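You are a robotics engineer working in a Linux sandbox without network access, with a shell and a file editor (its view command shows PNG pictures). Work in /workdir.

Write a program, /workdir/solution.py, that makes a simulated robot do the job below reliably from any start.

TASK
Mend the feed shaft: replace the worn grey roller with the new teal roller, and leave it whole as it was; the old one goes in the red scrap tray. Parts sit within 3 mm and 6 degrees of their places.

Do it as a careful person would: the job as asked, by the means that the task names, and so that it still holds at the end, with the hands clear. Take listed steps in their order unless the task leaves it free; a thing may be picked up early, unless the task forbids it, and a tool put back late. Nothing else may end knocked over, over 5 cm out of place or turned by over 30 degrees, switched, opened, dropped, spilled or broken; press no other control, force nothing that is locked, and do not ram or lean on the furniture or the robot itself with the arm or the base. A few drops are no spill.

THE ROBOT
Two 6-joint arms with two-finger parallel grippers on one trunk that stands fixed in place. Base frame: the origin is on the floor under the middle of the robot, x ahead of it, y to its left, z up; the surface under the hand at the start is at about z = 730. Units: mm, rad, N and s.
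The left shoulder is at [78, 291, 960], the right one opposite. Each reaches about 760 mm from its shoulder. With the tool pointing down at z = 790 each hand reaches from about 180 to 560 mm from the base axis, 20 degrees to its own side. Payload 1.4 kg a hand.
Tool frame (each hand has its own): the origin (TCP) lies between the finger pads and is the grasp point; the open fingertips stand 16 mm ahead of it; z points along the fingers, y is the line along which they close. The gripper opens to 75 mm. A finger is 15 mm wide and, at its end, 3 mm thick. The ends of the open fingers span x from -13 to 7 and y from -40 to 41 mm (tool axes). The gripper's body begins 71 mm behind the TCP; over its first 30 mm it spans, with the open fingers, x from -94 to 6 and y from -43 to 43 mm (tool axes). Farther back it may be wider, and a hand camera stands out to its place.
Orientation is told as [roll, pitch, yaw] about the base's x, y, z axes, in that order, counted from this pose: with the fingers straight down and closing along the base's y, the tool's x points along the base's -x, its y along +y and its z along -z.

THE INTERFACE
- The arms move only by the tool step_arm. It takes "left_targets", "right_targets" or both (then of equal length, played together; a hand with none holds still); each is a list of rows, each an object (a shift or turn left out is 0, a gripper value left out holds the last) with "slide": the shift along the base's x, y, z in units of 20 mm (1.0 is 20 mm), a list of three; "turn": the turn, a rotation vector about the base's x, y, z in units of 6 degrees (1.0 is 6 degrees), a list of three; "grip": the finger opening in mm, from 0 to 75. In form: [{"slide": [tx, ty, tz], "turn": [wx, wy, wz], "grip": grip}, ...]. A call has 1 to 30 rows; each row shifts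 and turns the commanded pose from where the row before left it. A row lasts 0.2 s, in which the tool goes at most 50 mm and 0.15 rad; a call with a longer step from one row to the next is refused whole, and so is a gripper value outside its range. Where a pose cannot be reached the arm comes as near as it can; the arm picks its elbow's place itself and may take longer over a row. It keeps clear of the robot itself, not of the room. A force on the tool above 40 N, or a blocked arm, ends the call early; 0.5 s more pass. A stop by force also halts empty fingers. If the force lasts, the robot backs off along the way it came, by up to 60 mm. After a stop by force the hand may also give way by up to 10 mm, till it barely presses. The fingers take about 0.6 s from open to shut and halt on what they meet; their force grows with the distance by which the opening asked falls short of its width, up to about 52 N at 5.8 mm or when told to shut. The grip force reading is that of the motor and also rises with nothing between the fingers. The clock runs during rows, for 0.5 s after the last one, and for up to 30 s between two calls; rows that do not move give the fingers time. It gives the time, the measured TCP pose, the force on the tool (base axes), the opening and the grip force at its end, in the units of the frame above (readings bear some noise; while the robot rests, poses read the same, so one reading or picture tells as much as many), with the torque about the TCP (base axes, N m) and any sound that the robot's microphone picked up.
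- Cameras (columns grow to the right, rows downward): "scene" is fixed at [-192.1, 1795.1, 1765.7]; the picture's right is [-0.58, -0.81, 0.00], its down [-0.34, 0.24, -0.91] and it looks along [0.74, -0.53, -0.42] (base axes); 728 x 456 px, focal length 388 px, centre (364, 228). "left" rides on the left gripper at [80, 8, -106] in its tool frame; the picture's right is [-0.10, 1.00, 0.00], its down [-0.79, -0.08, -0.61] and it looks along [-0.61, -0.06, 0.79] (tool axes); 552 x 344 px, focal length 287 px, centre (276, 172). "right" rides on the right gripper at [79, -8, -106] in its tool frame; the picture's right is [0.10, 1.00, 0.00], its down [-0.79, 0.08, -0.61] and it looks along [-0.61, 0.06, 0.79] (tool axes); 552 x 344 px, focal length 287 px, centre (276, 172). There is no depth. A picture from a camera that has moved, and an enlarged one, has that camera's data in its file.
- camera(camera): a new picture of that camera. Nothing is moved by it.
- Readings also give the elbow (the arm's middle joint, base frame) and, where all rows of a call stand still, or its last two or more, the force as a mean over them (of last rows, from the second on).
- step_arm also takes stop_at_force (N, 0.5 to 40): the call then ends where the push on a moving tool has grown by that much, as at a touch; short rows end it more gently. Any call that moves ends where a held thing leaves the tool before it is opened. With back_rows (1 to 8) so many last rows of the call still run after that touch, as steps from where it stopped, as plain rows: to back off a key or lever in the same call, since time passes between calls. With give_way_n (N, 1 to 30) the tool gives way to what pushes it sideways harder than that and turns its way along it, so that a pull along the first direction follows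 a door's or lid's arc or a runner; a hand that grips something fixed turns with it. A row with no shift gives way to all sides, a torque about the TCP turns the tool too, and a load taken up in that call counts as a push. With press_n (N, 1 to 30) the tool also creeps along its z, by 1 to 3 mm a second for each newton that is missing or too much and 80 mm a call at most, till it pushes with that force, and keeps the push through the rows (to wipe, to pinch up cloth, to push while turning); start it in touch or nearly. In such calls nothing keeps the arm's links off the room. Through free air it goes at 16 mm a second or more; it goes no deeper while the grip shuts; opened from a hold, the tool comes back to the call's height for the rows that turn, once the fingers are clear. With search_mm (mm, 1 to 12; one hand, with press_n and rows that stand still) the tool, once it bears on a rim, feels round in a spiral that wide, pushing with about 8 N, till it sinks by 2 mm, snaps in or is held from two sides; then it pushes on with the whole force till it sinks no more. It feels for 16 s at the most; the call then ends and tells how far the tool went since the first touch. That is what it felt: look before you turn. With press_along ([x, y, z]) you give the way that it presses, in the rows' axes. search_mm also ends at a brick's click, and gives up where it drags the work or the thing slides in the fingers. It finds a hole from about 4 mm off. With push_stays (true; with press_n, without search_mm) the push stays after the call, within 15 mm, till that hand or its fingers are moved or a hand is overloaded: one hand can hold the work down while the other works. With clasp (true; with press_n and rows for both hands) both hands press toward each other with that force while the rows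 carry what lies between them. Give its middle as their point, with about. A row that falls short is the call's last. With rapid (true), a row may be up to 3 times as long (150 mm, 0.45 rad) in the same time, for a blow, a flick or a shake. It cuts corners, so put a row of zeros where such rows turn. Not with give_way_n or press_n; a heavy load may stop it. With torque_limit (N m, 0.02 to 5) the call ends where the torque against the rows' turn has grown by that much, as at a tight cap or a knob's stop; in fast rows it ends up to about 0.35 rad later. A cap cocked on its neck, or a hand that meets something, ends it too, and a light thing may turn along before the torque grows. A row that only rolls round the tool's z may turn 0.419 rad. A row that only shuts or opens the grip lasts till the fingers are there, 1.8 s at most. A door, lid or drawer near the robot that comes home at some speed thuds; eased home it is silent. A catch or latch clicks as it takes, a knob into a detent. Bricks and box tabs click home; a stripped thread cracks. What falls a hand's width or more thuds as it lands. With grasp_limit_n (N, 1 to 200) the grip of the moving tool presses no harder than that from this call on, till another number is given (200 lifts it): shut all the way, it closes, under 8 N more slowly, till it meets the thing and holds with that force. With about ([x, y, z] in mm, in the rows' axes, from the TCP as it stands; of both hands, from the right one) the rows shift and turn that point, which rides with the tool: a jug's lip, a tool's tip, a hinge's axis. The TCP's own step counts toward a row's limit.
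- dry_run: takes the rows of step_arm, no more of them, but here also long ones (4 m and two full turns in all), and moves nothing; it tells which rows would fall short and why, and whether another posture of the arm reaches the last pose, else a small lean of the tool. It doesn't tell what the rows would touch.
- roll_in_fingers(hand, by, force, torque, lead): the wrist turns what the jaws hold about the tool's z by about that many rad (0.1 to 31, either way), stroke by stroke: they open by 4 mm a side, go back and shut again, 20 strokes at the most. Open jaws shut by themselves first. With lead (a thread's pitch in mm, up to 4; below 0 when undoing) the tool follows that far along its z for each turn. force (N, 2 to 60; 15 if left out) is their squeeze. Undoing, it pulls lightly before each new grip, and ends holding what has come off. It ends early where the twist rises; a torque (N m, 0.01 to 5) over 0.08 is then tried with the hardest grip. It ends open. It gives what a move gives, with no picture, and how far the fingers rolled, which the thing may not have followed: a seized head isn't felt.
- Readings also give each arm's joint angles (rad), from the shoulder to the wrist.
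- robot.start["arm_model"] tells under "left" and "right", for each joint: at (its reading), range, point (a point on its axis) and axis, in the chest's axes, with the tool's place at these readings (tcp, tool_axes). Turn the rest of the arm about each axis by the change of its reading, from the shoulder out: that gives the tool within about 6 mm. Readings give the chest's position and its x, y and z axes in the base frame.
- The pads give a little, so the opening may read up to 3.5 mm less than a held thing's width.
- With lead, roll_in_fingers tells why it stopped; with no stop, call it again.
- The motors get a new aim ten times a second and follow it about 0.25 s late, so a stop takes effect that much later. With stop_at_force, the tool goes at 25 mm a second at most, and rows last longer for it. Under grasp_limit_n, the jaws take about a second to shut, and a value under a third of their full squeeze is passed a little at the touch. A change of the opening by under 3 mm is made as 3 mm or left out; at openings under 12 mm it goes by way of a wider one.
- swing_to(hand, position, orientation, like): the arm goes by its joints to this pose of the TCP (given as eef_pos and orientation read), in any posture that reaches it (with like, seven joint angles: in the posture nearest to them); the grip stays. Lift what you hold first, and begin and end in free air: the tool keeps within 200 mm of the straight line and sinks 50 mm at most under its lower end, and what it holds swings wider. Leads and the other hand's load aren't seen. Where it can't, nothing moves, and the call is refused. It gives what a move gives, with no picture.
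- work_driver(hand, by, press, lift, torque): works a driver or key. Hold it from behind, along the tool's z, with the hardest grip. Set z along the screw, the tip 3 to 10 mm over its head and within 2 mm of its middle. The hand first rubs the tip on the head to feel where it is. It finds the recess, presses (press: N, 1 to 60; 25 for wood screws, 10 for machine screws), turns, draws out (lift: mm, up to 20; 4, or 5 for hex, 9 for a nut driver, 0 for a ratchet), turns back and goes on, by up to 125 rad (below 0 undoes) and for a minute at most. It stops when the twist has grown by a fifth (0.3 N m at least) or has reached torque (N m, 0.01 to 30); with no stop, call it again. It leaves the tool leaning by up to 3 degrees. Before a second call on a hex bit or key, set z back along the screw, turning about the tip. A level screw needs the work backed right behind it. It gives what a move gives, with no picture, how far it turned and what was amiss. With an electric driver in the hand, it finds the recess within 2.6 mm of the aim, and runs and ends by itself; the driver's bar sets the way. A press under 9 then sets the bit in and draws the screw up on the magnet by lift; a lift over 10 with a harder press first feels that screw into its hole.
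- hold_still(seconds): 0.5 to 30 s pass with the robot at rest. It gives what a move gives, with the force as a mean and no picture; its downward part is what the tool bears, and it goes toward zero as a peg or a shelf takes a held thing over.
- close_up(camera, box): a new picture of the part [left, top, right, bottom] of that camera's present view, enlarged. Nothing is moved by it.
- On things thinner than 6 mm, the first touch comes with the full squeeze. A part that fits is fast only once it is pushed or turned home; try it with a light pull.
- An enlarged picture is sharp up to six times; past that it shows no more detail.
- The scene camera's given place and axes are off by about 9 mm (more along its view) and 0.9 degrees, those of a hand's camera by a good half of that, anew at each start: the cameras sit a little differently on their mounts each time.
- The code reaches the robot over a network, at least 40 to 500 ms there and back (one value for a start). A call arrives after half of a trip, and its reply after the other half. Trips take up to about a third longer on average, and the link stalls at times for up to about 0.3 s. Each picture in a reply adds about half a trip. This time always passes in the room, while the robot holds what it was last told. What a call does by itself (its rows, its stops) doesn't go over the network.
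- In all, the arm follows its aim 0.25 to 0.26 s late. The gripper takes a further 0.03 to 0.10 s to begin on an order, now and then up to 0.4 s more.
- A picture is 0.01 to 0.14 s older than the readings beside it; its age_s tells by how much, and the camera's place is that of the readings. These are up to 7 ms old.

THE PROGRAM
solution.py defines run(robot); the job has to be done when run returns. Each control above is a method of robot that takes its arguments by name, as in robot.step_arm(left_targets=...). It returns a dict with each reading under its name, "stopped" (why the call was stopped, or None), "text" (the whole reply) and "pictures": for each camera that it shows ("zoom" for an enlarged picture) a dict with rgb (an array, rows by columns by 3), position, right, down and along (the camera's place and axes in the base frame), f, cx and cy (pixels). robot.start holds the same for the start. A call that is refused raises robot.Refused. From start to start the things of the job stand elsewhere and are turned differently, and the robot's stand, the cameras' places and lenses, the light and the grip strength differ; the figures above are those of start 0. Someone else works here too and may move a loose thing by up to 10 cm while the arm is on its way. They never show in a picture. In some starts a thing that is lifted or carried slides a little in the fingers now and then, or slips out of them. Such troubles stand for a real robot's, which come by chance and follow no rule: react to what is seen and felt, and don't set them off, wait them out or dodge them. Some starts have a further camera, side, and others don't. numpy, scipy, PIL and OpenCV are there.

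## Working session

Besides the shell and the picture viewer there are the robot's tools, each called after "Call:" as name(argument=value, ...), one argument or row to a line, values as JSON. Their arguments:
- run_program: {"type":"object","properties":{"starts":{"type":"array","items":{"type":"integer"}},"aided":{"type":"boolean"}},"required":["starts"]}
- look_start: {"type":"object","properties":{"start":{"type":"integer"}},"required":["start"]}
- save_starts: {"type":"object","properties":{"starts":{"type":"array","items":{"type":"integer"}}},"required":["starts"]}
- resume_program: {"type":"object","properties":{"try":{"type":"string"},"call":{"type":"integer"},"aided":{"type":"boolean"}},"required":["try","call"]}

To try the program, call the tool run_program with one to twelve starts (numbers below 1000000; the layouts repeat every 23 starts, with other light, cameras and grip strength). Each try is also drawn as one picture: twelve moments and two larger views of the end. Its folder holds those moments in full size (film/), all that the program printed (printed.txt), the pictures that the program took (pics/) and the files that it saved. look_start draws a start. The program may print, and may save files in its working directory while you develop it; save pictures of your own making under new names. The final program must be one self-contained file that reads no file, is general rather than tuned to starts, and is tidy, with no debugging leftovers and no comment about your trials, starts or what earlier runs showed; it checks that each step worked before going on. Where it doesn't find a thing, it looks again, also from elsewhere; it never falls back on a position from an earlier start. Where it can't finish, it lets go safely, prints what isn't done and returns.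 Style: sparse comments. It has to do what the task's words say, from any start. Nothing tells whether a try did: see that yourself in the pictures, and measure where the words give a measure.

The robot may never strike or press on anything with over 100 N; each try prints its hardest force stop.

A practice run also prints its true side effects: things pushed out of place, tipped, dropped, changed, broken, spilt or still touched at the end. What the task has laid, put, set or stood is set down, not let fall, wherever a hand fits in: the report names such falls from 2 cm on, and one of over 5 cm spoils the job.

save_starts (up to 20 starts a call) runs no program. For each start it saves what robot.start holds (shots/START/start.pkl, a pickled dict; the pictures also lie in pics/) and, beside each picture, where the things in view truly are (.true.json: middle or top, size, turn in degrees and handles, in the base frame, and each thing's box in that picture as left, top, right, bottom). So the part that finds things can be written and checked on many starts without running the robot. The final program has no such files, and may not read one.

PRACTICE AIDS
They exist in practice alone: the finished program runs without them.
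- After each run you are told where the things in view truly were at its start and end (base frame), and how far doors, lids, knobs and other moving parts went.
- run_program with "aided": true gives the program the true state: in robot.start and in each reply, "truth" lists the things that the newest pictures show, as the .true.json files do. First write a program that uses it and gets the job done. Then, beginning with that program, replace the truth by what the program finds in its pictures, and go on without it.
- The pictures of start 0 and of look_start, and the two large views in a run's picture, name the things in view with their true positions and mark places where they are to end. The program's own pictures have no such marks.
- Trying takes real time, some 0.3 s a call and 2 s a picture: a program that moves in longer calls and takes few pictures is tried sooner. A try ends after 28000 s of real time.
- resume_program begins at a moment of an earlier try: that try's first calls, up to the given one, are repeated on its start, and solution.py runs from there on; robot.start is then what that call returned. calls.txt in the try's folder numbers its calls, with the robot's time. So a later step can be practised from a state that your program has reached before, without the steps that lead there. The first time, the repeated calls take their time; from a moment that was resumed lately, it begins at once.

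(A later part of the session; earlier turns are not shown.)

```bash
cd /workdir && ls && cat build.sh && wc -l src/*.py && cat src/g_job.py
```

```text
build.sh
devlib.py
devlib_old.py
exp.py
exp2.py
exp3.py
exp_cycles.py
exp_main.py
explib.py
fake.py
kin.py
lib.py
mont.py
pics
rp.py
rp_old.py
runs
shots
solution.py
src
start0
tools
v
vis0.py
#!/bin/bash
# usage: build.sh [extra files appended]
cd /workdir
python3 - "$@" <<'PY'
import sys,glob
parts=[open(f).read().strip('\n') for f in sorted(glob.glob('src/*.py'))]
open('lib.py','w').write('\n\n\n'.join(parts)+'\n')
open('solution.py','w').write('\n\n\n'.join(parts+[open(f).read().strip('\n') for f in sys.argv[1:]])+'\n')
PY
python3 -c "import solution"
   178 src/a_base.py
   236 src/b_shapes.py
   440 src/c_sight.py
   231 src/d_hand.py
   281 src/e_cell.py
   246 src/f_plan.py
   475 src/g_job.py
  2087 total
class Job(Planner):
    def __init__(self, robot):
        super().__init__(robot)
        self.watched = self.askew = False

    @staticmethod
    def fit_load(hand, view, start):
        """The load may slide between the pads; it is taken to have swung there only where that is plain."""
        spread = (3, 3, 0.001, 0.03 if hand.load.flatted else 0.001)
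        steady = fit([view], hand.load.solids, start, spread)
        swung = fit([view], hand.load.solids, steady.pose, spread, hinge=hand.pose.R[:, 1])
        angle, gain = norm(swung.pose.axis - steady.pose.axis), swung.evidence - steady.evidence
        return swung if angle > rad(4) and gain > 0.08 * steady.count else steady

    def see_load(self, hand):
        """Measures how the load sits in the fingers."""
        part, tool = hand.load, hand.pose
        view = hand.look((tool * hand.seen)(part.middle), 80)
        best, most = tool * hand.seen, 0
        for turn, reach in [(0, 5)] + [(turn, 20) for turn in range(-40, 41, 8)]:
            pose = tool * Pose(TIP / 2, spin([0, rad(turn), 0])) * Pose(-TIP / 2) * hand.seen
            shifts = grid((reach, 0.7), (0.7, 0.7), (reach, 0.7)) @ tool.R.T
            found = self.fit_load(hand, view, pose + shifts[match(view, part.solids, pose, shifts).argmax()])
            moved = norm(found.pose(part.middle) - tool(hand.seen(part.middle)))
            evidence = found.evidence - found.count * (0.1 + moved / 100 + abs(turn) / 300)
            if evidence > most and (moved < 6 or colour_share(view, part.solids, found.pose)[0] > 0.5):
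                best, most = found.pose, evidence
                if reach == 5 and found.quality > 0.55:
                    break
        hand.seen = hand.held = tool.inv * best

    def sight(self, hand, part):
        """Updates the pose of a loose part from close by, and tells whether it still lies as it did."""
        place = self.places[part]
        view = hand.look(place(part.middle), 100)
        turn = 0.1 if part.flatted or abs(place.axis[2]) < 0.9 else 0.001
        found = track(view, part.solids, place, 22, (8, 1.5, 0.002, turn))
        there = found and norm(found.p - place.p) < (8 if part is GEAR else 15)
        if there and part is GEAR and stands(found):
            found = found.turned(tooth_phase(view, found))
            afresh = self.setbacks < 5 and self.gear_by_key(hand, found)
            there = not afresh or abs(wrap(afresh.yaw - found.yaw)) < rad(6)
        if there:
            self.places[part] = found
        else:
            self.lose(part, (found or place)(part.middle))
        return part in self.places

    def pick(self, hand, part, grasp):
        hand.grip(grasp.width + OPENING)
        hand.travel(self.places[part] * grasp.tool + 45 * UP)
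        if not self.sight(hand, part):
            raise Trouble(f"the {part.name} isn't where it was")
        place = self.places[part]
        tool = place * grasp.tool
        self.lose(part, place(part.middle))
        hand.move(tool + 32 * UP, step=12)
        hand.approach(tool, 10 * UP)
        hand.close_on(part, place)
        hand.move(tool + 40 * UP, step=12)
        self.see_load(hand)

    def lower(self, hand, place, clearance):
        """Lowers the load from a clearance above the place, and lets go once it bears on something."""
        part, axes = hand.load, hand.carrying(place).R
        hand.travel(hand.carrying(place) + (clearance + 20) * UP)
        self.see_load(hand)
        if not stands(place):
            place = part.resting(part.foot(place), axes @ hand.held.R)
        hand.move(hand.carrying(place) + clearance * UP, step=5)
        if hand.touch_down(hand.carrying(place)) > 14:
            self.avoided.append(place(part.middle))
            raise Trouble(f"something is in the way of the {part.name}")
        self.places[part] = part.resting(part.foot(hand.pose * hand.held), settled(part, place.R))
        self.tops[part] = self.places[part].axis
        hand.grip(hand.gap + OPENING)
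        hand.move(hand.pose + 48 * UP, step=15)

    def set_down(self, hand, place):
        part = hand.load
        self.lower(hand, place, 12)
        key_unsure = part is GEAR and WORN not in self.stack
        if key_unsure or not (stands(place) and self.sight(hand, part)):
            self.lose(part, place(part.middle))
            self.find(part)

    def park(self, hand):
        part = hand.load
        for pitch in all_release_pitches(part, hand.held) + [rad(25)]:
            for place in self.landings(hand, part, hand.held, hand.gap, pitch, self.spots(part)):
                return self.set_down(hand, place)
        raise Trouble(f"there is no room for the {part.name}")

    def make_ready(self, part):
        """Moves a loose part till it can be taken as suits where it belongs, and returns that hand and grasp."""
        for _ in range(5):
            taker = self.taker(part, self.places[part], self.suiting(part))
            if taker:
                hand, grasp, self.places[part] = taker
                return hand, grasp
            hand, grasp, place = self.plan_relay(part)
            self.pick(hand, part, grasp)
            self.set_down(hand, place)
        raise Trouble(f"the {part.name} can't be taken the right way round")

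    def fetch(self, part):
        hand, grasp = self.make_ready(part)
        self.pick(hand, part, grasp)
        return hand

    def hold_stand(self, hand):
        """Brings the shut fingertips onto the stand's foot and returns their pose."""
        tool = self.holding_pose(hand)
        way = heading(bearing(tool.axis))
        hand.grip(0)
        hand.travel(tool + (90 * UP - 60 * way), alone=False)
        hand.approach(tool + 3 * UP, 8 * UP - 12 * way, 2)
        for force in (5, 15):
            hand.move(tool, push=-force * UP, step=5, learn=0)
        return tool

    def free_stand(self, hand, tool):
        way = heading(bearing(tool.axis))
        hand.move(tool + 3 * UP, step=5)
        hand.move(tool + (10 * UP - 15 * way), tool + (90 * UP - 90 * way))
        hand.grip(75)
        hand.withdraw()

    def pull_cap(self, hand, holding):
        tool = hand.pose
        for force in range(4, 56, 3):
            if force % 9 == 4 and hand.other.force[2] < 28:
                hand.other.move(holding, push=-(24 + force / 2) * UP, step=5, learn=0)
            hand.move(tool + force / 6 * UP, push=force * UP, step=3, learn=0, rest=2)
            if hand.pose.p[2] - tool.p[2] > 12:
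                return self.sounds.append("pop")
        raise Trouble("the cap doesn't come off")

    def reach_for(self, part):
        """Brings the left hand's open fingers up to a part on the shaft, and returns their grasp."""
        for hand, grasp in self.shaft_grasps(part, [self.left]):
            hand.grip(grasp.width + OPENING)
            tool = self.seat(part) * grasp.tool
            hand.travel(tool - 50 * heading(facing(tool)))
            self.sight_stand(hand)
            return grasp
        raise Trouble("the shaft is out of reach")

    def take_hold(self, part, grasp):
        tool = self.seat(part) * grasp.tool
        self.left.approach(tool, -12 * heading(facing(tool)))
        self.left.close_on(part, self.seat(part))
        self.stack.pop()

    def take_off(self, part):
        """Lifts the topmost part off the shaft with the left hand; for the cap, the right one holds the stand down."""
        hand, grasp = self.left, self.reach_for(part)
        if part is CAP:
            holding = self.hold_stand(hand.other)
            self.sight_stand(hand)
            self.take_hold(part, grasp)
            self.pull_cap(hand, holding)
            hand.move(hand.carrying(self.seat(part, SHAFT_TOP + 35)), step=10)
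            self.free_stand(hand.other, holding)
        else:
            self.take_hold(part, grasp)
            hand.slide(hand.carrying(self.seat(part, SHAFT_TOP + 12)))
            hand.move(hand.carrying(self.seat(part, SHAFT_TOP + 35)), step=10)
        return hand

    def scrap(self, hand):
        self.see_load(hand)
        self.lower(hand, self.landing_in_tray(hand), 34)
        self.find_tray(hand)

    @property
    def scrapped(self):
        return (WORN in self.places and self.tray is not None
                and norm((self.places[WORN](WORN.middle) - self.tray)[:2]) < 50)

    def load_on_stand(self, hand):
        return self.stand.inv * hand.pose * hand.held

    def correction(self, view, part, place):
        """What puts a camera right against the stand; the part at its place hides some of that."""
        view, shape = view.without(place(part.corners)), assembly(self.stack)
        found = fit([view], shape, hunt(view, shape, self.stand, 6), (2, 1, 0.004, 0.002), prior=self.stand)
        if found.quality < 0.3:
            raise Trouble("the shaft isn't where it was")
        return self.stand * found.pose.inv

    def gauge(self, hand):
        """Measures where the load is beside the shaft's tip, with both cameras."""
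        part, place = hand.load, hand.pose * hand.seen
        view = hand.look(place.p - 20 * UP, 150)
        correction = self.correction(view, part, place)
        place = correction * place
        if self.watched:
            side_view = hand.other.look(self.stand(75 * UP), 175)
            side_view.camera = self.correction(side_view, part, place) * side_view.camera
            place = cross_check(correction(view.camera.p), side_view, part, place)
        hand.held = Pose(hand.pose.inv(place.p), hand.seen.R)

    def align(self, hand, turn):
        """Brings the load's bore over the shaft's tip."""
        def above(height):
            return hand.carrying(self.seat(hand.load, SHAFT_TOP + height).turned(turn))

        hand.move(hand.pose + UP * max(SHAFT_TOP + 8 - self.load_on_stand(hand).p[2], 0), above(14), step=5)
        self.see_load(hand)
        hand.move(above(9), step=4)
        self.gauge(hand)
        for _ in range(4):
            hand.approach(above(4), 8 * UP, tries=1)
            self.gauge(hand)
            off = self.load_on_stand(hand)
            if norm(off.p[:2]) < 1.7 and norm(off.axis[:2]) < 0.035:
                return

    def threaded(self, hand):
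        """Whether the shaft is in the load's bore; the cap goes on so little that only sight can tell."""
        if hand.load is CAP:
            self.gauge(hand)
        aside, height = (3, CAP.seat + 4.5) if hand.load is CAP else (8, THREADED)
        off = self.load_on_stand(hand).p
        return norm(off[:2]) < aside and off[2] < height

    def feel_on(self, hand):
        """Pushes the load onto the shaft's tip, lightly at first, and feels round for it if it stays on top."""
        for force, search in ((4, {}), (7, {}), (5, {"search_mm": 3.5})):
            if self.load_on_stand(hand).p[2] > THREADED:
                hand.feel_down(force, 0 if search else 20, **search)

    def ease_on(self, hand):
        """Lowers the cap bit by bit and shifts it where it rests, since a sudden drop would jolt the gear round."""
        aside, stops = 0 * UP, 0
        for _ in range(14):
            height = self.load_on_stand(hand).p[2]
            if height < CAP.seat + 2.5:
                return
            hand.move(hand.carrying(self.seat(CAP, height - 2.2)) + aside, step=0.7, learn=0)
            if self.load_on_stand(hand).p[2] > height - 0.7:
                stops += 1
                aside = 0.8 * np.sqrt(stops) * heading(2.4 * stops)

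    def thread(self, hand):
        part = hand.load
        for turn in (0, 0, 0) + (11, -11, 22, -22) * part.keyed:
            self.align(hand, rad(turn))
            (self.ease_on if part is CAP else self.feel_on)(hand)
            if self.threaded(hand):
                return
        raise Trouble(f"the {part.name} doesn't go onto the shaft")

    def push_cap(self, hand, tool):
        """Pushes ever harder till the cap snaps home, then works it round in case it is down but cocked."""
        pushes = [(force, 0 * UP) for force in range(4, 37, 4)]
        pushes += [(12, 3 * heading(facing(tool) + way)) for way in rad([0, 90, 180, 270, 0])]
        for force, aside in pushes:
            if not self.cap_fast and hand.pose.p[2] > tool.p[2] - 18:
                hand.move(tool + (aside - force / 8 * UP), push=-force * UP, step=3, learn=0, rest=2)
        for _ in range(2):
            hand.move(hand.pose + 2 * UP, step=3, learn=0)

    def sink(self, hand):
        """Lowers a threaded load to its seat; where it binds, a lighter grip lets it line up with the shaft."""
        for attempt in range(4):
            depth = self.load_on_stand(hand).p[2] - hand.load.seat
            if depth < 3:
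                return
            if attempt == 1:
                hand.squeeze(8)
            elif attempt:
                hand.rock(hand.carrying(self.seat(hand.load, hand.load.seat + depth + 2)), UP, rad(3))
            hand.feel_down(5 + attempt, depth)

    @staticmethod
    def back_off(hand):
        hand.grip(hand.gap + OPENING)
        hand.move(hand.pose + 7 * UP, hand.pose + (7 * UP - 50 * heading(facing(hand.pose))), step=15)

    def leave_on_shaft(self, hand):
        """Seats a threaded load, lets go, backs away and looks whether it sits as it should."""
        part = hand.load
        if part is CAP:
            self.push_cap(hand, hand.carrying(self.seat(part)))
        else:
            self.sink(hand)
        self.lose(part, self.stand.p)
        self.back_off(hand)
        if not self.seated(self.sight_stand(hand), part):
            raise Trouble(f"the {part.name} isn't on its seat")
        self.stack.append(part)

    def watch(self, hand, lookout):
        try:
            hand.travel(lookout, alone=False)
        except Trouble:
            return False
        self.sight_stand(hand)
        return True

    def put_on(self, hand):
        tools = [hand.carrying(self.seat(hand.load, height)) for height in (SHAFT_TOP + 28, SHAFT_TOP, hand.load.seat)]
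        hand.travel(tools[0])
        hand.other.grip(75)
        lookouts = islice(self.lookouts(hand, tools, hand.gap + OPENING), 3)
        self.watched = any(self.watch(hand.other, lookout) for lookout in lookouts)
        if not self.watched:
            hand.other.withdraw()
        self.thread(hand)
        self.leave_on_shaft(hand)

    def pinch(self, part, turn, force):
        """Takes a part on the shaft lightly with the left hand, at a turn from its easiest grasp."""
        grasp = self.reach_for(part)
        tool = self.seat(part).turned(turn) * grasp.tool
        self.left.approach(tool, -12 * heading(facing(tool)))
        self.left.squeeze(force)

    def wind(self, angle, lift=0.0):
        """Turns the left hand about the shaft."""
        tool = self.stand.inv * self.left.pose
        way = [self.stand.turned(share * angle) * tool + min(2 * share, 1) * lift * UP for share in (0.25, 0.5, 0.75, 1)]
        self.left.move(*way, step=2, learn=0)

    def true_up(self):
        """Turns the new roller back if it has turned within its key's play, and tells whether it was true already."""
        for tries in range(4):
            turn = self.roller_turn()
            self.askew = abs(turn) > rad(4)
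            if not self.askew or tries == 3 or self.setbacks > 5:
                return tries == 0
            self.pinch(NEW, turn, 20)
            self.wind(-turn)
            self.back_off(self.left)

    def centre_gear(self):
        """Turns the gear to the end of its key's play, where the fingers slip, and from there back to the middle.

        The cap hides the key, so this goes by feel. The gear is lifted meanwhile, lest it drag the parts below round.
        """
        self.pinch(GEAR, -KEY_PLAY, 2)
        self.wind(2.1 * KEY_PLAY, 2)
        self.wind(-KEY_PLAY, 1.5)
        self.back_off(self.left)

    def press_on_top(self):
        hand, top = self.left, (CAP.seat + CAP.length + 2) * UP
        yaw = hand.yaw_to(self.stand.p)
        above = self.stand(top + 50 * UP)
        pitch = next((pitch for pitch in rad([15, 22, 30]) if hand.arm.reaches(tip_at(above, yaw, pitch))), rad(36))
        hand.travel(tip_at(self.stand(top + 25 * UP), yaw, pitch) - 25 * heading(yaw))
        hand.grip(0)
        self.sight_stand(hand)
        tool = tip_at(self.stand(top), yaw, pitch) + 0.5 * heading(yaw)
        hand.approach(tool + 3 * UP, 9 * UP)
        self.push_cap(hand, tool)
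        hand.move(tool + 2 * UP, tool + 25 * UP, step=5)
        hand.grip(75)

    def press_by_sides(self):
        self.take_hold(CAP, self.reach_for(CAP))
        self.leave_on_shaft(self.left)

    def fasten_cap(self):
        for press in (self.press_on_top, self.press_by_sides) * 2:
            if not self.cap_fast:
                press()
        if not self.cap_fast:
            self.take_off(CAP)
            raise Trouble("the cap doesn't snap home")

    def retreat(self, hand):
        """Gets the hand clear of whatever it was at; a load on the shaft stays there."""
        if hand.lost_load:
            self.lose(hand.load, hand.pose.p)
            self.tops.pop(hand.load, None)
            hand.grip(2 * hand.load.body.radius + OPENING)
        if hand.load and (self.cap_fast if hand.load is CAP else self.threaded(hand)):
            self.leave_on_shaft(hand)
        tool = hand.pose
        if not hand.load and self.stand and norm((tool.p - self.stand.p)[:2]) < 45 and tool.p[2] < TABLE + 145:
            way = unit(tool.axis * [1, 1, 0])
            hand.move(tool + 4 * UP, tool + (10 * UP - 55 * way), tool + (60 * UP - 100 * way), step=8, learn=0)
        hand.move(hand.pose + UP * max(TABLE + 185 - hand.pose.p[2], 0), step=15, learn=0)
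        if not hand.load:
            hand.grip(75)

    def recover(self):
        for hand in self.hands:
            self.retreat(hand)
        if self.table:
            self.find_stand()
            for hand in self.hands:
                if hand.load:
                    self.park(hand)

    def step(self):
        """Does the next thing, and tells whether the job is done."""
        if not self.table:
            self.survey()
        elif lost := [part for part in [WORN] + MENDED if self.is_lost(part)]:
            self.find(lost[0])
        elif WORN in self.stack and abs(self.places[NEW].axis[2]) < 0.5:
            self.make_ready(NEW)  # standing it up takes room, so this comes before any part is laid out
        elif WORN in self.stack[:-1]:
            self.park(self.take_off(self.stack[-1]))
        elif not self.scrapped:
            self.find_tray(self.left)
            self.scrap(self.take_off(WORN) if WORN in self.stack else self.fetch(WORN))
        elif self.stack != MENDED:
            part = MENDED[len(self.stack)]
            if part is GEAR:
                self.true_up()
            self.put_on(self.fetch(part))
        elif not self.cap_fast:
            self.fasten_cap()
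        else:
            return self.check()
        return False

    def check(self):
        """Lines the keyed parts up, since fitting the cap may have shaken them round, and looks at the tray."""
        for _ in range(3):
            self.centre_gear()
            if self.true_up():
                break
        tray = self.tray
        self.find_tray(self.left)
        if norm(self.tray - tray) > 15:
            self.lose(WORN, self.tray)
        return self.scrapped and self.cap_fast

    def left_undone(self):
        if not self.scrapped:
            yield "the worn roller isn't in the scrap tray"
        for part in MENDED:
            if part not in self.stack:
                yield f"the {part.name} isn't on the shaft"
        if CAP in self.stack and not self.cap_fast:
            yield "the cap isn't pressed home"
        if self.askew:
            yield "the new roller isn't in line with the shaft's flat"

    def work(self):
        troubled = False
        while self.setbacks < 12:
            try:
                if troubled:
                    self.recover()
                troubled = False
                if self.step():
                    return
            except (Trouble, ValueError) as trouble:
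                print("Setback:", trouble)
                self.setbacks += 1
                troubled = True

    def finish(self):
        """Puts down whatever is still held and takes the hands clear."""
        for action, hand in product((self.retreat, self.park) * 3 + (Hand.withdraw,), self.hands):
            try:
                if hand.load or action != self.park:
                    action(hand)
            except (Trouble, ValueError) as trouble:
                print("Setback:", trouble)


def run(robot):
    job = Job(robot)
    job.work()
    job.finish()
    undone = list(job.left_undone())
    print("Not done: " + "; ".join(undone) if undone else "Done: the shaft is mended and the worn roller scrapped.")
```

```bash
cd /workdir && cat src/a_base.py src/b_shapes.py src/d_hand.py
```

```text
"""Replace the worn roller of the feed shaft and put the shaft together again.

World frame: the robot's base frame, with each arm's joint errors calibrated out by sight.
A part's frame has its origin at the middle of its lower end, z along its axis and x toward its flat.
"""
from collections import namedtuple
from copy import copy
from dataclasses import dataclass
from functools import cached_property, lru_cache, partial, reduce
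from itertools import combinations, islice, product

import cv2
import numpy as np
from scipy.optimize import least_squares
from scipy.spatial import ConvexHull, KDTree
from scipy.spatial.transform import Rotation

TABLE = 730.0
UP = np.array([0.0, 0.0, 1.0])
CAMERA, WRIST = np.array([80, 0, -106]), np.array([0, 0, -210])  # in tool axes
JOINTS = [0, 1, 3, 4, 5, 6]
JOINT_STIFFNESS = np.array([300, 300, 300, 22, 22, 22.0])  # N m / rad
LEAST_ELBOW_BEND = 0.48
rad = np.radians


class Trouble(Exception):
    pass


def norm(v):
    return np.sqrt(np.square(v).sum(-1))


def unit(v):
    return v / np.maximum(norm(v), 1e-9)[..., None]


def wrap(angle):
    return (angle + np.pi) % (2 * np.pi) - np.pi


def heading(angle):
    return np.array([np.cos(angle), np.sin(angle), 0.0])


def bearing(v):
    return np.arctan2(v[1], v[0])


def spin(vector):
    return cv2.Rodrigues(np.asarray(vector, float))[0]


def spin_of(matrix):
    return Rotation.from_matrix(matrix).as_rotvec()


def swing(a, b):
    """The smallest rotation that takes direction a to direction b."""
    axis = np.cross(a, b)
    return spin(unit(axis) * np.arctan2(norm(axis), a @ b))


def attitude(yaw, pitch, roll=0.0):
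    """Tool axes with the fingers leaning from straight down toward yaw, then rolled about themselves."""
    return spin(UP * yaw) @ spin([0, -pitch, 0]) @ np.diag([-1.0, 1, -1]) @ spin(UP * roll)


class Pose:
    def __init__(self, p=(0, 0, 0), R=np.eye(3)):
        self.p, self.R = np.array(p, float), np.array(R, float)

    def __call__(self, points):
        return np.asarray(points, float) @ self.R.T + self.p

    def __mul__(self, other):
        return Pose(self(other.p), self.R @ other.R)

    def __add__(self, shift):
        return Pose(self.p + shift, self.R)

    def __sub__(self, shift):
        return Pose(self.p - shift, self.R)

    @property
    def inv(self):
        return Pose(-self.p @ self.R, self.R.T)

    @property
    def axis(self):
        return self.R[:, 2]

    @property
    def yaw(self):
        return bearing(swing(self.axis, UP) @ self.R[:, 0])

    def nudged(self, x):
        """Shifted by x[:3] and turned by x[3:], both in its own axes."""
        return self * Pose(x[:3], spin(x[3:]))

    def turned(self, angle):
        return Pose(self.p, self.R @ spin(UP * angle))

    def toward(self, other, share):
        return Pose(self.p + share * (other.p - self.p), spin(share * spin_of(other.R @ self.R.T)) @ self.R)


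def alike(a, b, distance, angle):
    return norm(a.p - b.p) < distance and np.trace(a.R.T @ b.R) > 1 + 2 * np.cos(angle)


def upright(p, yaw=0.0):
    return Pose(p, spin(UP * yaw))


def stands(place):
    return place.axis[2] > np.cos(rad(8))


class Arm:
    def __init__(self, model, chest):
        self.at = np.array(model["at"])[JOINTS]
        self.low, self.high = np.array(model["range"])[JOINTS].T
        self.points = chest(model["point"])[JOINTS]
        self.axes = unit(np.array(model["axis"])[JOINTS] @ chest.R.T)
        self.tool = chest * Pose(model["tcp"], Rotation.from_matrix(np.array(model["tool_axes"]).T).as_matrix())
        self.missed = []

    def chain(self, q):
        """The tool's pose, and the places and directions of the joints' axes."""
        link, points, axes = Pose(), [], []
        for point, axis, angle in zip(self.points, self.axes, q - self.at):
            points.append(link(point))
            axes.append(link.R @ axis)
            turn = spin(axis * angle)
            link = link * Pose(point - turn @ point, turn)
        return link * self.tool, points, axes

    def forward(self, q):
        """The tool's pose and its Jacobian."""
        tool, points, axes = self.chain(q)
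        return tool, np.hstack([np.cross(axes, tool.p - points), axes]).T

    def inverse(self, goal):
        """Joint angles for a pose, and by how much they miss it."""
        q = self.at.copy()
        q[0] += self.axes[0][2] * wrap(bearing(goal.p - self.points[0]) - bearing(self.points[3] - self.points[0]))
        q[3:] = 0.7, np.pi / 2, 0
        weight = np.array([1, 1, 1, 200, 200, 200])
        for _ in range(30):
            tool, jacobian = self.forward(q)
            miss = weight * np.r_[goal.p - tool.p, spin_of(goal.R @ tool.R.T)]
            if norm(miss) < 0.02:
                break
            jacobian = jacobian * weight[:, None]
            step = np.linalg.solve(jacobian.T @ jacobian + 20 * np.eye(6), jacobian.T @ miss)
            q = np.clip(q + step * min(1, 0.5 / np.abs(step).max()), self.low, self.high)
        return q, norm(miss)

    def skeleton(self, goal):
        """Points along the arm's links when the tool is at the goal."""
        joints = [*self.chain(self.inverse(goal)[0])[1], goal(-90 * UP)]
        return np.linspace(joints[:-1], joints[1:], 12).reshape(-1, 3)

    def meets_body(self, goal, margin=0):
        camera, wrist = goal([CAMERA, WRIST])
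        return (camera[0] < 205 + margin and camera[2] < 900 + margin or goal.p[0] < 230 + margin and goal.p[2] < 870
                or norm((camera - self.points[0])[:2]) < 115 + margin and camera[2] < 1020 or wrist[0] < 110 + margin)

    def reaches(self, goal, margin=0.1):
        if (self.meets_body(goal, 200 * margin) or norm(goal(WRIST) - self.points[0]) > 560
                or any(alike(goal, pose, 40, 0.25) for pose in self.missed)):
            return False
        q, miss = self.inverse(goal)
        return miss < 1 and min(*(q - self.low), *(self.high - q), q[2] - LEAST_ELBOW_BEND) > margin


# edges, the outlines to rely on: s sides, b bottom, t top, n near rim, c corners of the flat, o mouth of a bore
Solid = namedtuple("Solid", "radius low high edges colour bevels flat", defaults=(None, (0, 0), np.inf))
ROUND_BORE, KEYED_BORE = Solid(4.3, 0, 0, "o"), Solid(4.3, 0, 0, "o", flat=3.3)


@dataclass(eq=False)
class Part:
    name: str
    solids: list
    seat: float  # height of its lower end above the table when on the shaft
    hold: float  # height of the fingertips on it
    pitch: float = rad(30)
    reversible: bool = True

    def __post_init__(self):
        self.body = self.solids[0]
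        self.colour = next(solid.colour for solid in self.solids if solid.colour)
        self.length = max(solid.high for solid in self.solids)
        self.middle = UP * self.length / 2
        self.flatted = self.body.flat < self.body.radius
        self.keyed = any(solid.flat < solid.radius for solid in self.solids)

    @cached_property
    def corners(self):
        return corners_of(self.solids)

    def resting(self, point, axes):
        """Its pose when it touches a level surface with its middle above a point of it."""
        return Pose(point - np.r_[(axes @ self.middle)[:2], (self.corners @ axes[2]).min()], axes)

    def foot(self, pose):
        """The point below its middle, level with its lowest corner."""
        return np.r_[pose(self.middle)[:2], pose(self.corners)[:, 2].min()]

    def pinched(self, held, gap):
        """Its pose in the tool's frame once the pads have squared and centred it."""
        across = held.R[1]
        by_flat = self.flatted and gap < self.body.radius + self.body.flat + 1
        square = across * ([0, 0, 1] if abs(across[2]) > 0.7 else [1, 0, 0] if by_flat else [1, 1, 0])
        held = Pose(held(self.middle), held.R @ swing(unit(square), across)) * Pose(-self.middle)
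        extent = held(self.corners)[:, 1]
        return held - np.array([0, extent.max() + extent.min(), 0]) / 2

    def levelled(self, pose):
        """The same pose, but exactly on end or on its side if it is nearly so."""
        rise = abs(pose.axis[2])
        axis = unit(pose.axis * [rise < 0.98, rise < 0.98, rise > 0.19])
        return Pose(pose(self.middle), swing(pose.axis, axis) @ pose.R) * Pose(-self.middle)

    def rests(self):
        """The ways in which it can be turned when it lies still."""
        turns = [spin(UP * yaw) for yaw in rad(np.arange(0, 360, 15))]
        ends = [np.eye(3)] + [spin([np.pi, 0, 0])] * (not self.reversible)
        sides = [spin([0, -np.pi / 2, 0])] + [spin([0, np.pi / 2, 0])] * self.flatted
        return (turns if self.flatted else ends) + [turn @ side for side in sides for turn in turns]


def bored(solids, bore):
    return solids + [bore, bore._replace(low=solids[-1].high, high=solids[-1].high)]


def roller(name, colour):
    solids = [Solid(18, 0.5, 29.5, "sbtnc", colour, flat=10), Solid(8.4, 29.5, 30, "t", None, (0, 0.4))]
    return Part(name, bored(solids, KEYED_BORE), 30, 11, rad(36))


WORN, NEW = roller("worn grey roller", "grey"), roller("new teal roller", "teal")
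SPACER = Part("spacer", bored([Solid(7.5, 0, 16, "sbt", "yellow", (0.3, 0.5))], ROUND_BORE), 60, 4)
FEED = Part("feed roller", bored([Solid(12, 0.7, 25.3, "sbt", "black", (0.9, 0.9)),
                                  Solid(8, 25.3, 26, "tn", None, (0, 0.4))], ROUND_BORE), 76, 8)
GEAR = Part("gear", bored([Solid(16.9, 0, 8, "s"), Solid(8, 8, 14, "sbtn", "grey", (0, 0.4))], KEYED_BORE),
            102, 2, reversible=False)
CAP = Part("cap", [Solid(8.5, 0, 14, "sbt", "blue", (0.3, 1.2)), ROUND_BORE], 117, 3, reversible=False)
MENDED = [NEW, SPACER, FEED, GEAR, CAP]
TEETH, FIRST_GAP = 32, rad(-1.5)  # the gear's teeth, and where a gap lies from its key
KEY_PLAY = rad(25.5)  # how far the gear can turn either way on the shaft

BOARD, BASE_TOP, SHAFT_TOP = 9.0, 18.0, 124.0
THREADED = SHAFT_TOP - 12
STAND = [Solid(45, 2, BASE_TOP, "st", "dark", (0, 2.5)), Solid(11, BASE_TOP, 20, ""), Solid(7.5, 20, 30, "")]

# a finger's corners as (x, thickness, z) in tool axes
FINGER_EDGES = [[(5.3, 0, 16), (-5.4, 0, 16), (-19.5, 0, -0.6), (-34.3, 0, -26.2)],
                [(5.3, 0, 16), (5.7, 2.66, 16), (5.85, 7.57, -11.5), (5.8, 19.1, -38.6)]]
FINGER_BLOCKS = [[(6, 3, 16), (-6, 3, 16), (-20, 5, 0), (6, 8, -12), (-38, 14, -27), (6, 15, -27)],
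                 [(-38, 14, -27), (6, 15, -27), (-95, 20, -49), (6, 38, -52), (-95, 38, -60)]]
TIP = np.array([5.5, 0, 16])
CAMERA_BLOCK = [(x, y, z) for x, z in ((0, -100), (0, -130), (96, -88), (96, -124)) for y in (-24, 24)]
PALM = [(x, y, z) for x in (-95, 8) for y in (-45, 45) for z in (-100, -61)]


def assembly(parts):
    """The stand with these parts on its shaft."""
    solids = [s._replace(low=s.low + part.seat, high=s.high + part.seat)
              for part in parts for s in part.solids if s.edges != "o"]
    bare = solids[-1].high if solids else STAND[-1].high
    return STAND + solids + [Solid(4, bare, SHAFT_TOP - 1.5, "st", flat=3)] * (bare < SHAFT_TOP)


def unkeyed(solids):
    """The same solids without the outlines that depend on their turn."""
    return [solid._replace(edges="") if solid.flat < solid.radius else solid for solid in solids]


def roller_in(solids):
    """The same solids with only the outline of the flatted roller."""
    return [solid if solid.radius > solid.flat > 5 else solid._replace(edges="") for solid in solids]


@lru_cache(None)
def section(solid):
    """Points round a solid's cross-section and the outward normals there."""
    corner = np.arccos(min(solid.flat / solid.radius, 1))
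    angle = np.linspace(corner, 2 * np.pi - corner, 180)
    normals = np.c_[np.cos(angle), np.sin(angle), 0 * angle]
    rim = solid.radius * normals
    if corner:
        rim = np.vstack([rim, np.linspace(rim[-1], rim[0], 70)])
        normals = np.vstack([normals, np.tile([1.0, 0, 0], (70, 1))])
    return rim, normals


def corners_of(solids):
    return np.vstack([section(solid)[0][::5] + z * UP for solid in solids for z in (solid.low, solid.high)])


def solid_edges(solid, eye, step):
    rim, normals = section(solid)
    along = normals[:, [1, 0, 2]] * [-1, 1, 0]
    ahead = ((eye - rim) * normals).sum(1)
    facing = ahead > 0
    turning = facing != np.roll(facing, 1)
    usable = np.arange(len(rim)) % max(1, round(step * 29 / solid.radius)) == 0
    if solid.edges == "o":
        out = UP if solid.high else -UP
        above = eye @ out - solid.high
        usable &= above > 0.2 * norm(eye)
        key = norm(rim) < solid.radius - 0.01
        mouth, sunk = usable & ~key, usable & (key | (above > ahead))
        points = np.vstack([(rim + 0.7 * normals)[mouth], (rim - 0.7 * out)[sunk]]) + solid.high * UP
        return points, np.vstack([along[mouth], along[sunk]])
    usable[(np.flatnonzero(turning)[:, None] + np.arange(-4, 4)) % len(rim)] = False
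    lines = turning & ("s" in solid.edges)
    if "c" in solid.edges:
        lines[[0, 180]] |= facing[[0, 180]]
    low, high = solid.low + solid.bevels[0] + 0.7, solid.high - solid.bevels[1] - 0.7
    points = [(rim[lines, None] + np.arange(low, high, step)[:, None] * UP).reshape(-1, 3)]
    tangents = [np.tile(UP, (len(points[0]), 1))]
    for mark, height, sign, bevel in zip("bt", (solid.low, solid.high), (-1, 1), solid.bevels):
        above = sign * (eye[2] - height)
        keep = usable & (mark in solid.edges) & ((facing != (above > 0)) | (above > 0) & ("n" in solid.edges))
        inner = ((ahead + above > 0) != (above > 0))[:, None]
        points.append((rim + height * UP - bevel * np.where(inner, normals, sign * UP))[keep])
        tangents.append(along[keep])
    return np.vstack(points), np.vstack(tangents)


def in_sight(points, eye, solid, solids):
    """Which points of one solid the others leave visible."""
    others = [other[:3] for other in solids if other is not solid and "o" not in (solid.edges, other.edges)]
    radius, low, high = np.reshape(others, (-1, 3)).T[..., None]
    way = eye - points
    ends = (np.array([low + 0.3, high - 0.3]) - points[:, 2]) / (way[:, 2] + 1e-9)
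    first, last = np.maximum(ends.min(0), 0), ends.max(0)
    nearest = -(points * way)[:, :2].sum(1) / (way[:, :2] ** 2).sum(1)
    at = points[:, :2] + np.clip(nearest, first, np.maximum(first, last))[..., None] * way[:, :2]
    return ~((last > first) & (norm(at) < radius + 0.5)).any(0)


def outline(solids, eye, step):
    """Points on the visible edges of stacked cylinders, and the tangents there."""
    points, tangents = [np.zeros((0, 3))], [np.zeros((0, 3))]
    for solid in solids:
        if solid.edges:
            marks, along = solid_edges(solid, eye, step)
            seen = in_sight(marks, eye, solid, solids)
            points.append(marks[seen])
            tangents.append(along[seen])
    return np.vstack(points), np.vstack(tangents)


def patches(solids, eye):
    """For each coloured solid, its colour and visible points on its surface."""
    for solid in solids:
        if solid.colour:
            radius = min(solid.radius, solid.flat)
            ring = radius * np.array([heading(bearing(eye) + a) for a in (-0.6, 0, 0.6, -1.6, 1.6)])
            points = np.vstack([ring[:3] + UP * (solid.low + k * (solid.high - solid.low)) for k in (0.3, 0.7)]
                               + [0.85 * ring + UP * solid.high])
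            points = points[in_sight(points, eye, solid, solids)]
            if len(points):
                yield solid.colour, points


def finger_outline(gap, eye, _step):
    points, tangents = [], []
    for side in (-1, 1):
        for corners in FINGER_EDGES[int(side * eye[1] > gap / 2 - 8):]:
            corners = (np.array(corners) + [0, gap / 2, 0]) * [1, side, 1]
            for a, b in zip(corners, corners[1:]):
                share = np.linspace(0.15, 0.85, 2 + int(norm(b - a) / 3))[:, None]
                points.append(a + share * (b - a))
                tangents.append(unit(b - a) + 0 * share)
    return np.vstack(points), np.vstack(tangents)


def gripper_corners(gap):
    blocks = [np.array(CAMERA_BLOCK), np.array(PALM) * [1, 1 + gap / 112, 1]]
    for block in map(np.array, FINGER_BLOCKS):
        block = np.vstack([block, block * [1, 0, 1]]) + [0, gap / 2, 0]
        blocks += [block, block * [1, -1, 1]]
    return blocks


def gripper_blocks(pose, gap):
    """The gripper as convex blocks, its camera first, each given by its bounding planes."""
    return [ConvexHull(pose(block)).equations for block in gripper_corners(gap)]


@lru_cache(None)
def gripper_points(gap):
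    points = [a + share * (b - a) for block in gripper_corners(gap) for a, b in combinations(block, 2)
              for share in np.linspace(0, 1, 2 + int(norm(b - a) / 15))]
    return np.array(points)


def tip_at(point, yaw, pitch):
    """The tool pose that puts the lowest corners of the fingers on either side of a point."""
    axes = attitude(yaw, pitch)
    return Pose(point - axes @ TIP, axes)


def looking_at(point, distance, yaw, pitch, ahead):
    """The tool pose whose camera has a point at that distance, and at an angle ahead of where the fingers point."""
    axes = attitude(yaw, pitch)
    return Pose(point - distance * attitude(yaw, pitch + ahead)[:, 2] - axes @ CAMERA, axes)
Shot = namedtuple("Shot", "picture camera read q gap beside")


class Hand:
    def __init__(self, robot, side, sounds):
        start = robot.start
        self.robot, self.side, self.sounds, self.other = robot, side, sounds, None
        self.arm = Arm(start["arm_model"][side], Pose(start["chest position"], np.array(start["chest axes"]).T))
        self.shoulder = self.arm.points[0]
        self.offsets, self.lag, self.mount = np.zeros(6), np.zeros(6), Pose()
        self.white = white_of(start["pictures"][side]["rgb"])
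        self.note(start)
        self.command = self.read
        self.whole = self.load = self.seen = self.held = None
        self.least_gap, self.blocked = 0, False
        self.home = Pose([260, np.sign(self.shoulder[1]) * 340, TABLE + 230], attitude(0, rad(10)))

    def note(self, reply):
        side = self.side
        turn = Rotation.from_euler("xyz", reply[side + "_orientation"]).as_matrix()
        self.read = Pose(reply[side + "_eef_pos"], turn @ attitude(0, 0))
        self.q = np.array(reply[side + "_joint angles"])[JOINTS]
        self.gap, self.force = reply[side + "_finger_gap"], np.array(reply[side + "_ft_force"])

    def drift(self, q):
        """What takes the tool's pose as read to its pose in the world."""
        return self.arm.forward(q + self.offsets)[0] * self.arm.forward(q)[0].inv

    @property
    def pose(self):
        return self.drift(self.q) * self.read

    @property
    def lost_load(self):
        return self.load and self.gap < self.least_gap

    def yaw_to(self, point):
        return bearing((point - self.shoulder).T)

    def aim(self, goal, push=(0, 0, 0)):
        """The command that holds the tool at goal while it pushes with that force."""
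        q = self.q + self.arm.inverse(goal)[0] - self.arm.inverse(self.pose)[0]
        tool, jacobian = self.arm.forward(q)
        bent = self.arm.forward(q + jacobian[:3].T @ push / 1000 / JOINT_STIFFNESS)[0]
        wanted = bent * tool.inv * self.drift(q).inv * goal
        return Pose(wanted.p + self.lag[:3], spin(self.lag[3:]) @ wanted.R)

    def play(self, rows, **options):
        """Runs the rows and tells whether all of them were carried out."""
        for first in range(0, len(rows), 30):
            try:
                reply = self.robot.step_arm(**{self.side + "_targets": rows[first:first + 30]}, **options)
            except self.robot.Refused as refusal:
                self.rebase()
                raise Trouble(f"a move was refused: {refusal}") from None
            self.note(reply)
            self.other.note(reply)
            self.sounds += [sound for sound in reply.get("heard", "").split(", ") if sound in ("snap", "pop")]
            self.blocked = bool(reply["stopped"])
            done = not self.blocked and "out of reach" not in reply["text"]
            if not done:
                self.rebase()
            if self.lost_load:
                raise Trouble(f"the {self.load.name} slipped out of the {self.side} hand")
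            if not done:
                return False
        return True

    def rebase(self):
        self.command = Pose(self.read.p + self.lag[:3], spin(self.lag[3:]) @ self.read.R)

    def move(self, *goals, step=40, push=(0, 0, 0), learn=0.4, rest=1, **options):
        """Goes through the goals by at most step a row; learn is the share of the final miss to allow for later."""
        rows = []
        for goal in goals:
            command = self.aim(goal, push)
            shift, turn = command.p - self.command.p, spin_of(command.R @ self.command.R.T)
            count = int(max(norm(shift) / step, norm(turn) / 0.12)) + 1
            rows += [{"slide": (shift / count / 20).tolist(), "turn": (turn / count / rad(6)).tolist()}] * count
            self.command = command
        done = self.play(rows + [{}] * rest, **options)
        if done:
            lag = np.r_[self.command.p - self.read.p, spin_of(self.command.R @ self.read.R.T)]
            self.lag += learn * (lag - self.lag)
        return done

    def raised(self, pose, height):
        """The pose lifted to a height, with the fingers leaning out or in as far as the reach demands."""
        hinge = heading(self.yaw_to(pose.p) - np.pi / 2)
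        place = pose.p + UP * max(height - pose.p[2], 0)
        poses = [Pose(place, spin(hinge * lean) @ pose.R) for lean in rad([0, 12, -15, 24, -30, 40, -45])]
        return next((pose for pose in poses if self.arm.reaches(pose, 0.06)), poses[0])

    def travel(self, goal, alone=True):
        """Goes up, across above everything on the table, and down to the goal; alone, the other hand makes room."""
        if alone:
            self.other.withdraw()
        for extra in (0, 70):
            here = self.pose
            height = max(TABLE + 185, min(here.p[2], goal.p[2])) + extra
            first, last = self.raised(here, height), self.raised(goal, height)
            route = [first, self.raised(first.toward(last, 0.5), height), last] * (not alike(here, goal, 60, 0.3))
            if self.move(*route, goal, step=22 if self.load else 40) or alike(self.pose, goal, 15, 0.1):
                return
            if self.blocked:
                break
        self.arm.missed = self.arm.missed[-3:] + [goal]
        raise Trouble(f"the {self.side} hand didn't get where it should")

    def withdraw(self):
        if norm(self.pose.p - self.home.p) > 30:
            self.travel(self.home, alone=False)

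    def viewpoints(self, point, distance, turn):
        """Poses from which the camera sees a point clear of the fingers."""
        for share, pitch in product((1, 0.5, 0), rad([15, 25, 5, -5, 35, -15])):
            pose = looking_at(point, distance, self.yaw_to(point) + share * turn, pitch, rad(22))
            if self.arm.reaches(pose):
                yield pose

    def approach(self, goal, back, within=1.4, tries=3):
        """Comes to the goal the same way at each try, so that the joints' friction can be allowed for."""
        for _ in range(tries):
            self.move(goal + back, step=15, learn=0, rest=0)
            self.move(goal, step=4, learn=0.7)
            if norm(self.pose.p - goal.p) < within:
                return

    def feel_down(self, force, depth=0, **options):
        """Lets the load sink as far as it goes under a light push."""
        self.play([{}] * min(3 + int(depth / 2.5), 30), press_n=force, press_along=[0, 0, -1], **options)
        self.rebase()

    def grip(self, opening):
        self.load = None
        self.play([{"grip": float(min(opening, 75))}, {}, {}], grasp_limit_n=200)

    def squeeze(self, force):
        self.play([{"grip": 0.0}, {}], grasp_limit_n=force)

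    def close_on(self, part, place):
        opening = self.gap
        self.grip(0)
        held = part.pinched(self.pose.inv * place, self.gap)
        width = np.ptp(held(part.corners)[:, 1])
        if not min(width, part.body.radius + part.body.flat) - 4.5 < self.gap < max(width, 2 * part.body.radius) + 2:
            self.grip(opening)
            raise Trouble(f"the fingers missed the {part.name}")
        self.load, self.seen, self.held = part, held, held
        self.least_gap = min(self.gap - 4, 10)  # fingers that lose a part may shut on the shaft instead

    def carrying(self, place):
        """The tool pose that brings the load to a place."""
        return place * self.held.inv

    def touch_down(self, goal):
        """Lowers the load till it bears on something, and tells how far above the goal that was."""
        for force in (4, 6, 9):
            self.move(goal - 8 * UP, step=2, learn=0, rest=0, stop_at_force=force)
            if self.pose.p[2] - goal.p[2] < 3:
                break
        return self.pose.p[2] - goal.p[2]

    def slide(self, goal):
        """Draws the load up the shaft, easing it free where it binds; if it won't come, it is lowered again."""
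        start, way = self.pose, unit(goal.p - self.pose.p)
        self.move(goal + way * min(5 - norm(goal.p - self.pose.p), 0), step=3, learn=0, rest=0)
        for attempt in range(6):
            if self.move(goal, step=5, learn=0, stop_at_force=6 + attempt):
                return
            here = goal - way * (norm(goal.p - self.pose.p) + 2)
            self.rock(here, way, rad(3))
        self.touch_down(start)
        raise Trouble(f"the {self.load.name} sticks on the shaft")

    def rock(self, tool, axis, angle, **options):
        """Turns the load to and fro about its middle."""
        middle = (tool * self.held).p
        turns = [Pose(middle, spin(axis * angle * k)) * Pose(-middle) for k in (0, 1, -1, 0)]
        self.move(*[turn * tool for turn in turns], step=2, learn=0, **options)

    def shoot(self, point=None, span=None):
        """A picture, enlarged to span millimetres from top to bottom round the point if one is given."""
        if point is None:
            self.whole = self.framed(self.robot.camera(camera=self.side)["pictures"][self.side])
            return self.whole
        whole = self.view(self.whole._replace(read=self.read, q=self.q), bare=True)
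        half = whole.size / 2 * np.clip(span / whole.grain(point) / whole.size[1], 1 / 6, 1)
        middle = np.clip(whole.project(point), half, whole.size - half)
        box = np.round(np.r_[middle - half, middle + half]).astype(int).tolist()
        return self.framed(self.robot.close_up(camera=self.side, box=box)["pictures"]["zoom"])

    def framed(self, picture):
        axes = Rotation.from_matrix(np.array([picture[k] for k in ("right", "down", "along")]).T).as_matrix()
        picture = dict(picture, rgb=np.uint8(np.minimum(picture["rgb"] / self.white + 0.5, 255)))
        return Shot(picture, self.read.inv * Pose(picture["position"], axes), self.read, self.q, self.gap,
                    (self.other.read, self.other.q, self.other.gap))

    def view(self, shot, bare=False):
        tool = self.drift(shot.q) * shot.read
        read, q, gap = shot.beside
        blocks = [] if bare else gripper_blocks(tool, shot.gap)[1:] + gripper_blocks(self.other.drift(q) * read, gap)
        return View(shot.picture, tool * self.mount * shot.camera, blocks)

    def look(self, point=None, span=None):
        return self.view(self.shoot(point, span))

    def calibrate_mount(self, shots):
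        """Finds where the camera truly sits from the outline of the fingers."""
        views = [View(shot.picture, shot.camera) for shot in shots]
        shape = partial(finger_outline, shots[0].gap)
        shifts = grid((14, 0.7), (14, 0.7), (18, 2)) @ views[0].camera.R.T
        widest = sorted(views, key=lambda view: view.focal)[:3]
        start = Pose(shifts[sum(match(view, shape, Pose(), shifts) for view in widest).argmax()])
        found = fit(views, shape, start, (5, 5, 0.006, 0.006), (4, 3, 2, 2))
        self.mount = found.pose.inv
        return found.quality


def calibrate_joints(hands, sightings, guess):
    """Finds the joint offsets that make all sightings (hand, shot, stand in tool axes) agree on one upright stand."""
    def misses(x):
        for hand, offsets in zip(hands, x[2:].reshape(-1, 6)):
            hand.offsets = offsets.copy()
        middle = np.r_[x[:2], TABLE + 60]
        seen = [hand.drift(shot.q) * shot.read * stand for hand, shot, stand in sightings]
        return np.concatenate([np.r_[pose(60 * UP) - middle, 150 * pose.axis[:2]] for pose in seen] + [x[2:] / 0.05])

    start = np.r_[guess[:2], np.zeros(6 * len(hands))]
    best = least_squares(misses, start, loss="soft_l1", f_scale=1.5, x_scale=np.r_[1, 1, [0.003] * 6 * len(hands)]).x
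    return np.r_[best[:2], TABLE], np.median(np.abs(misses(best)))
```

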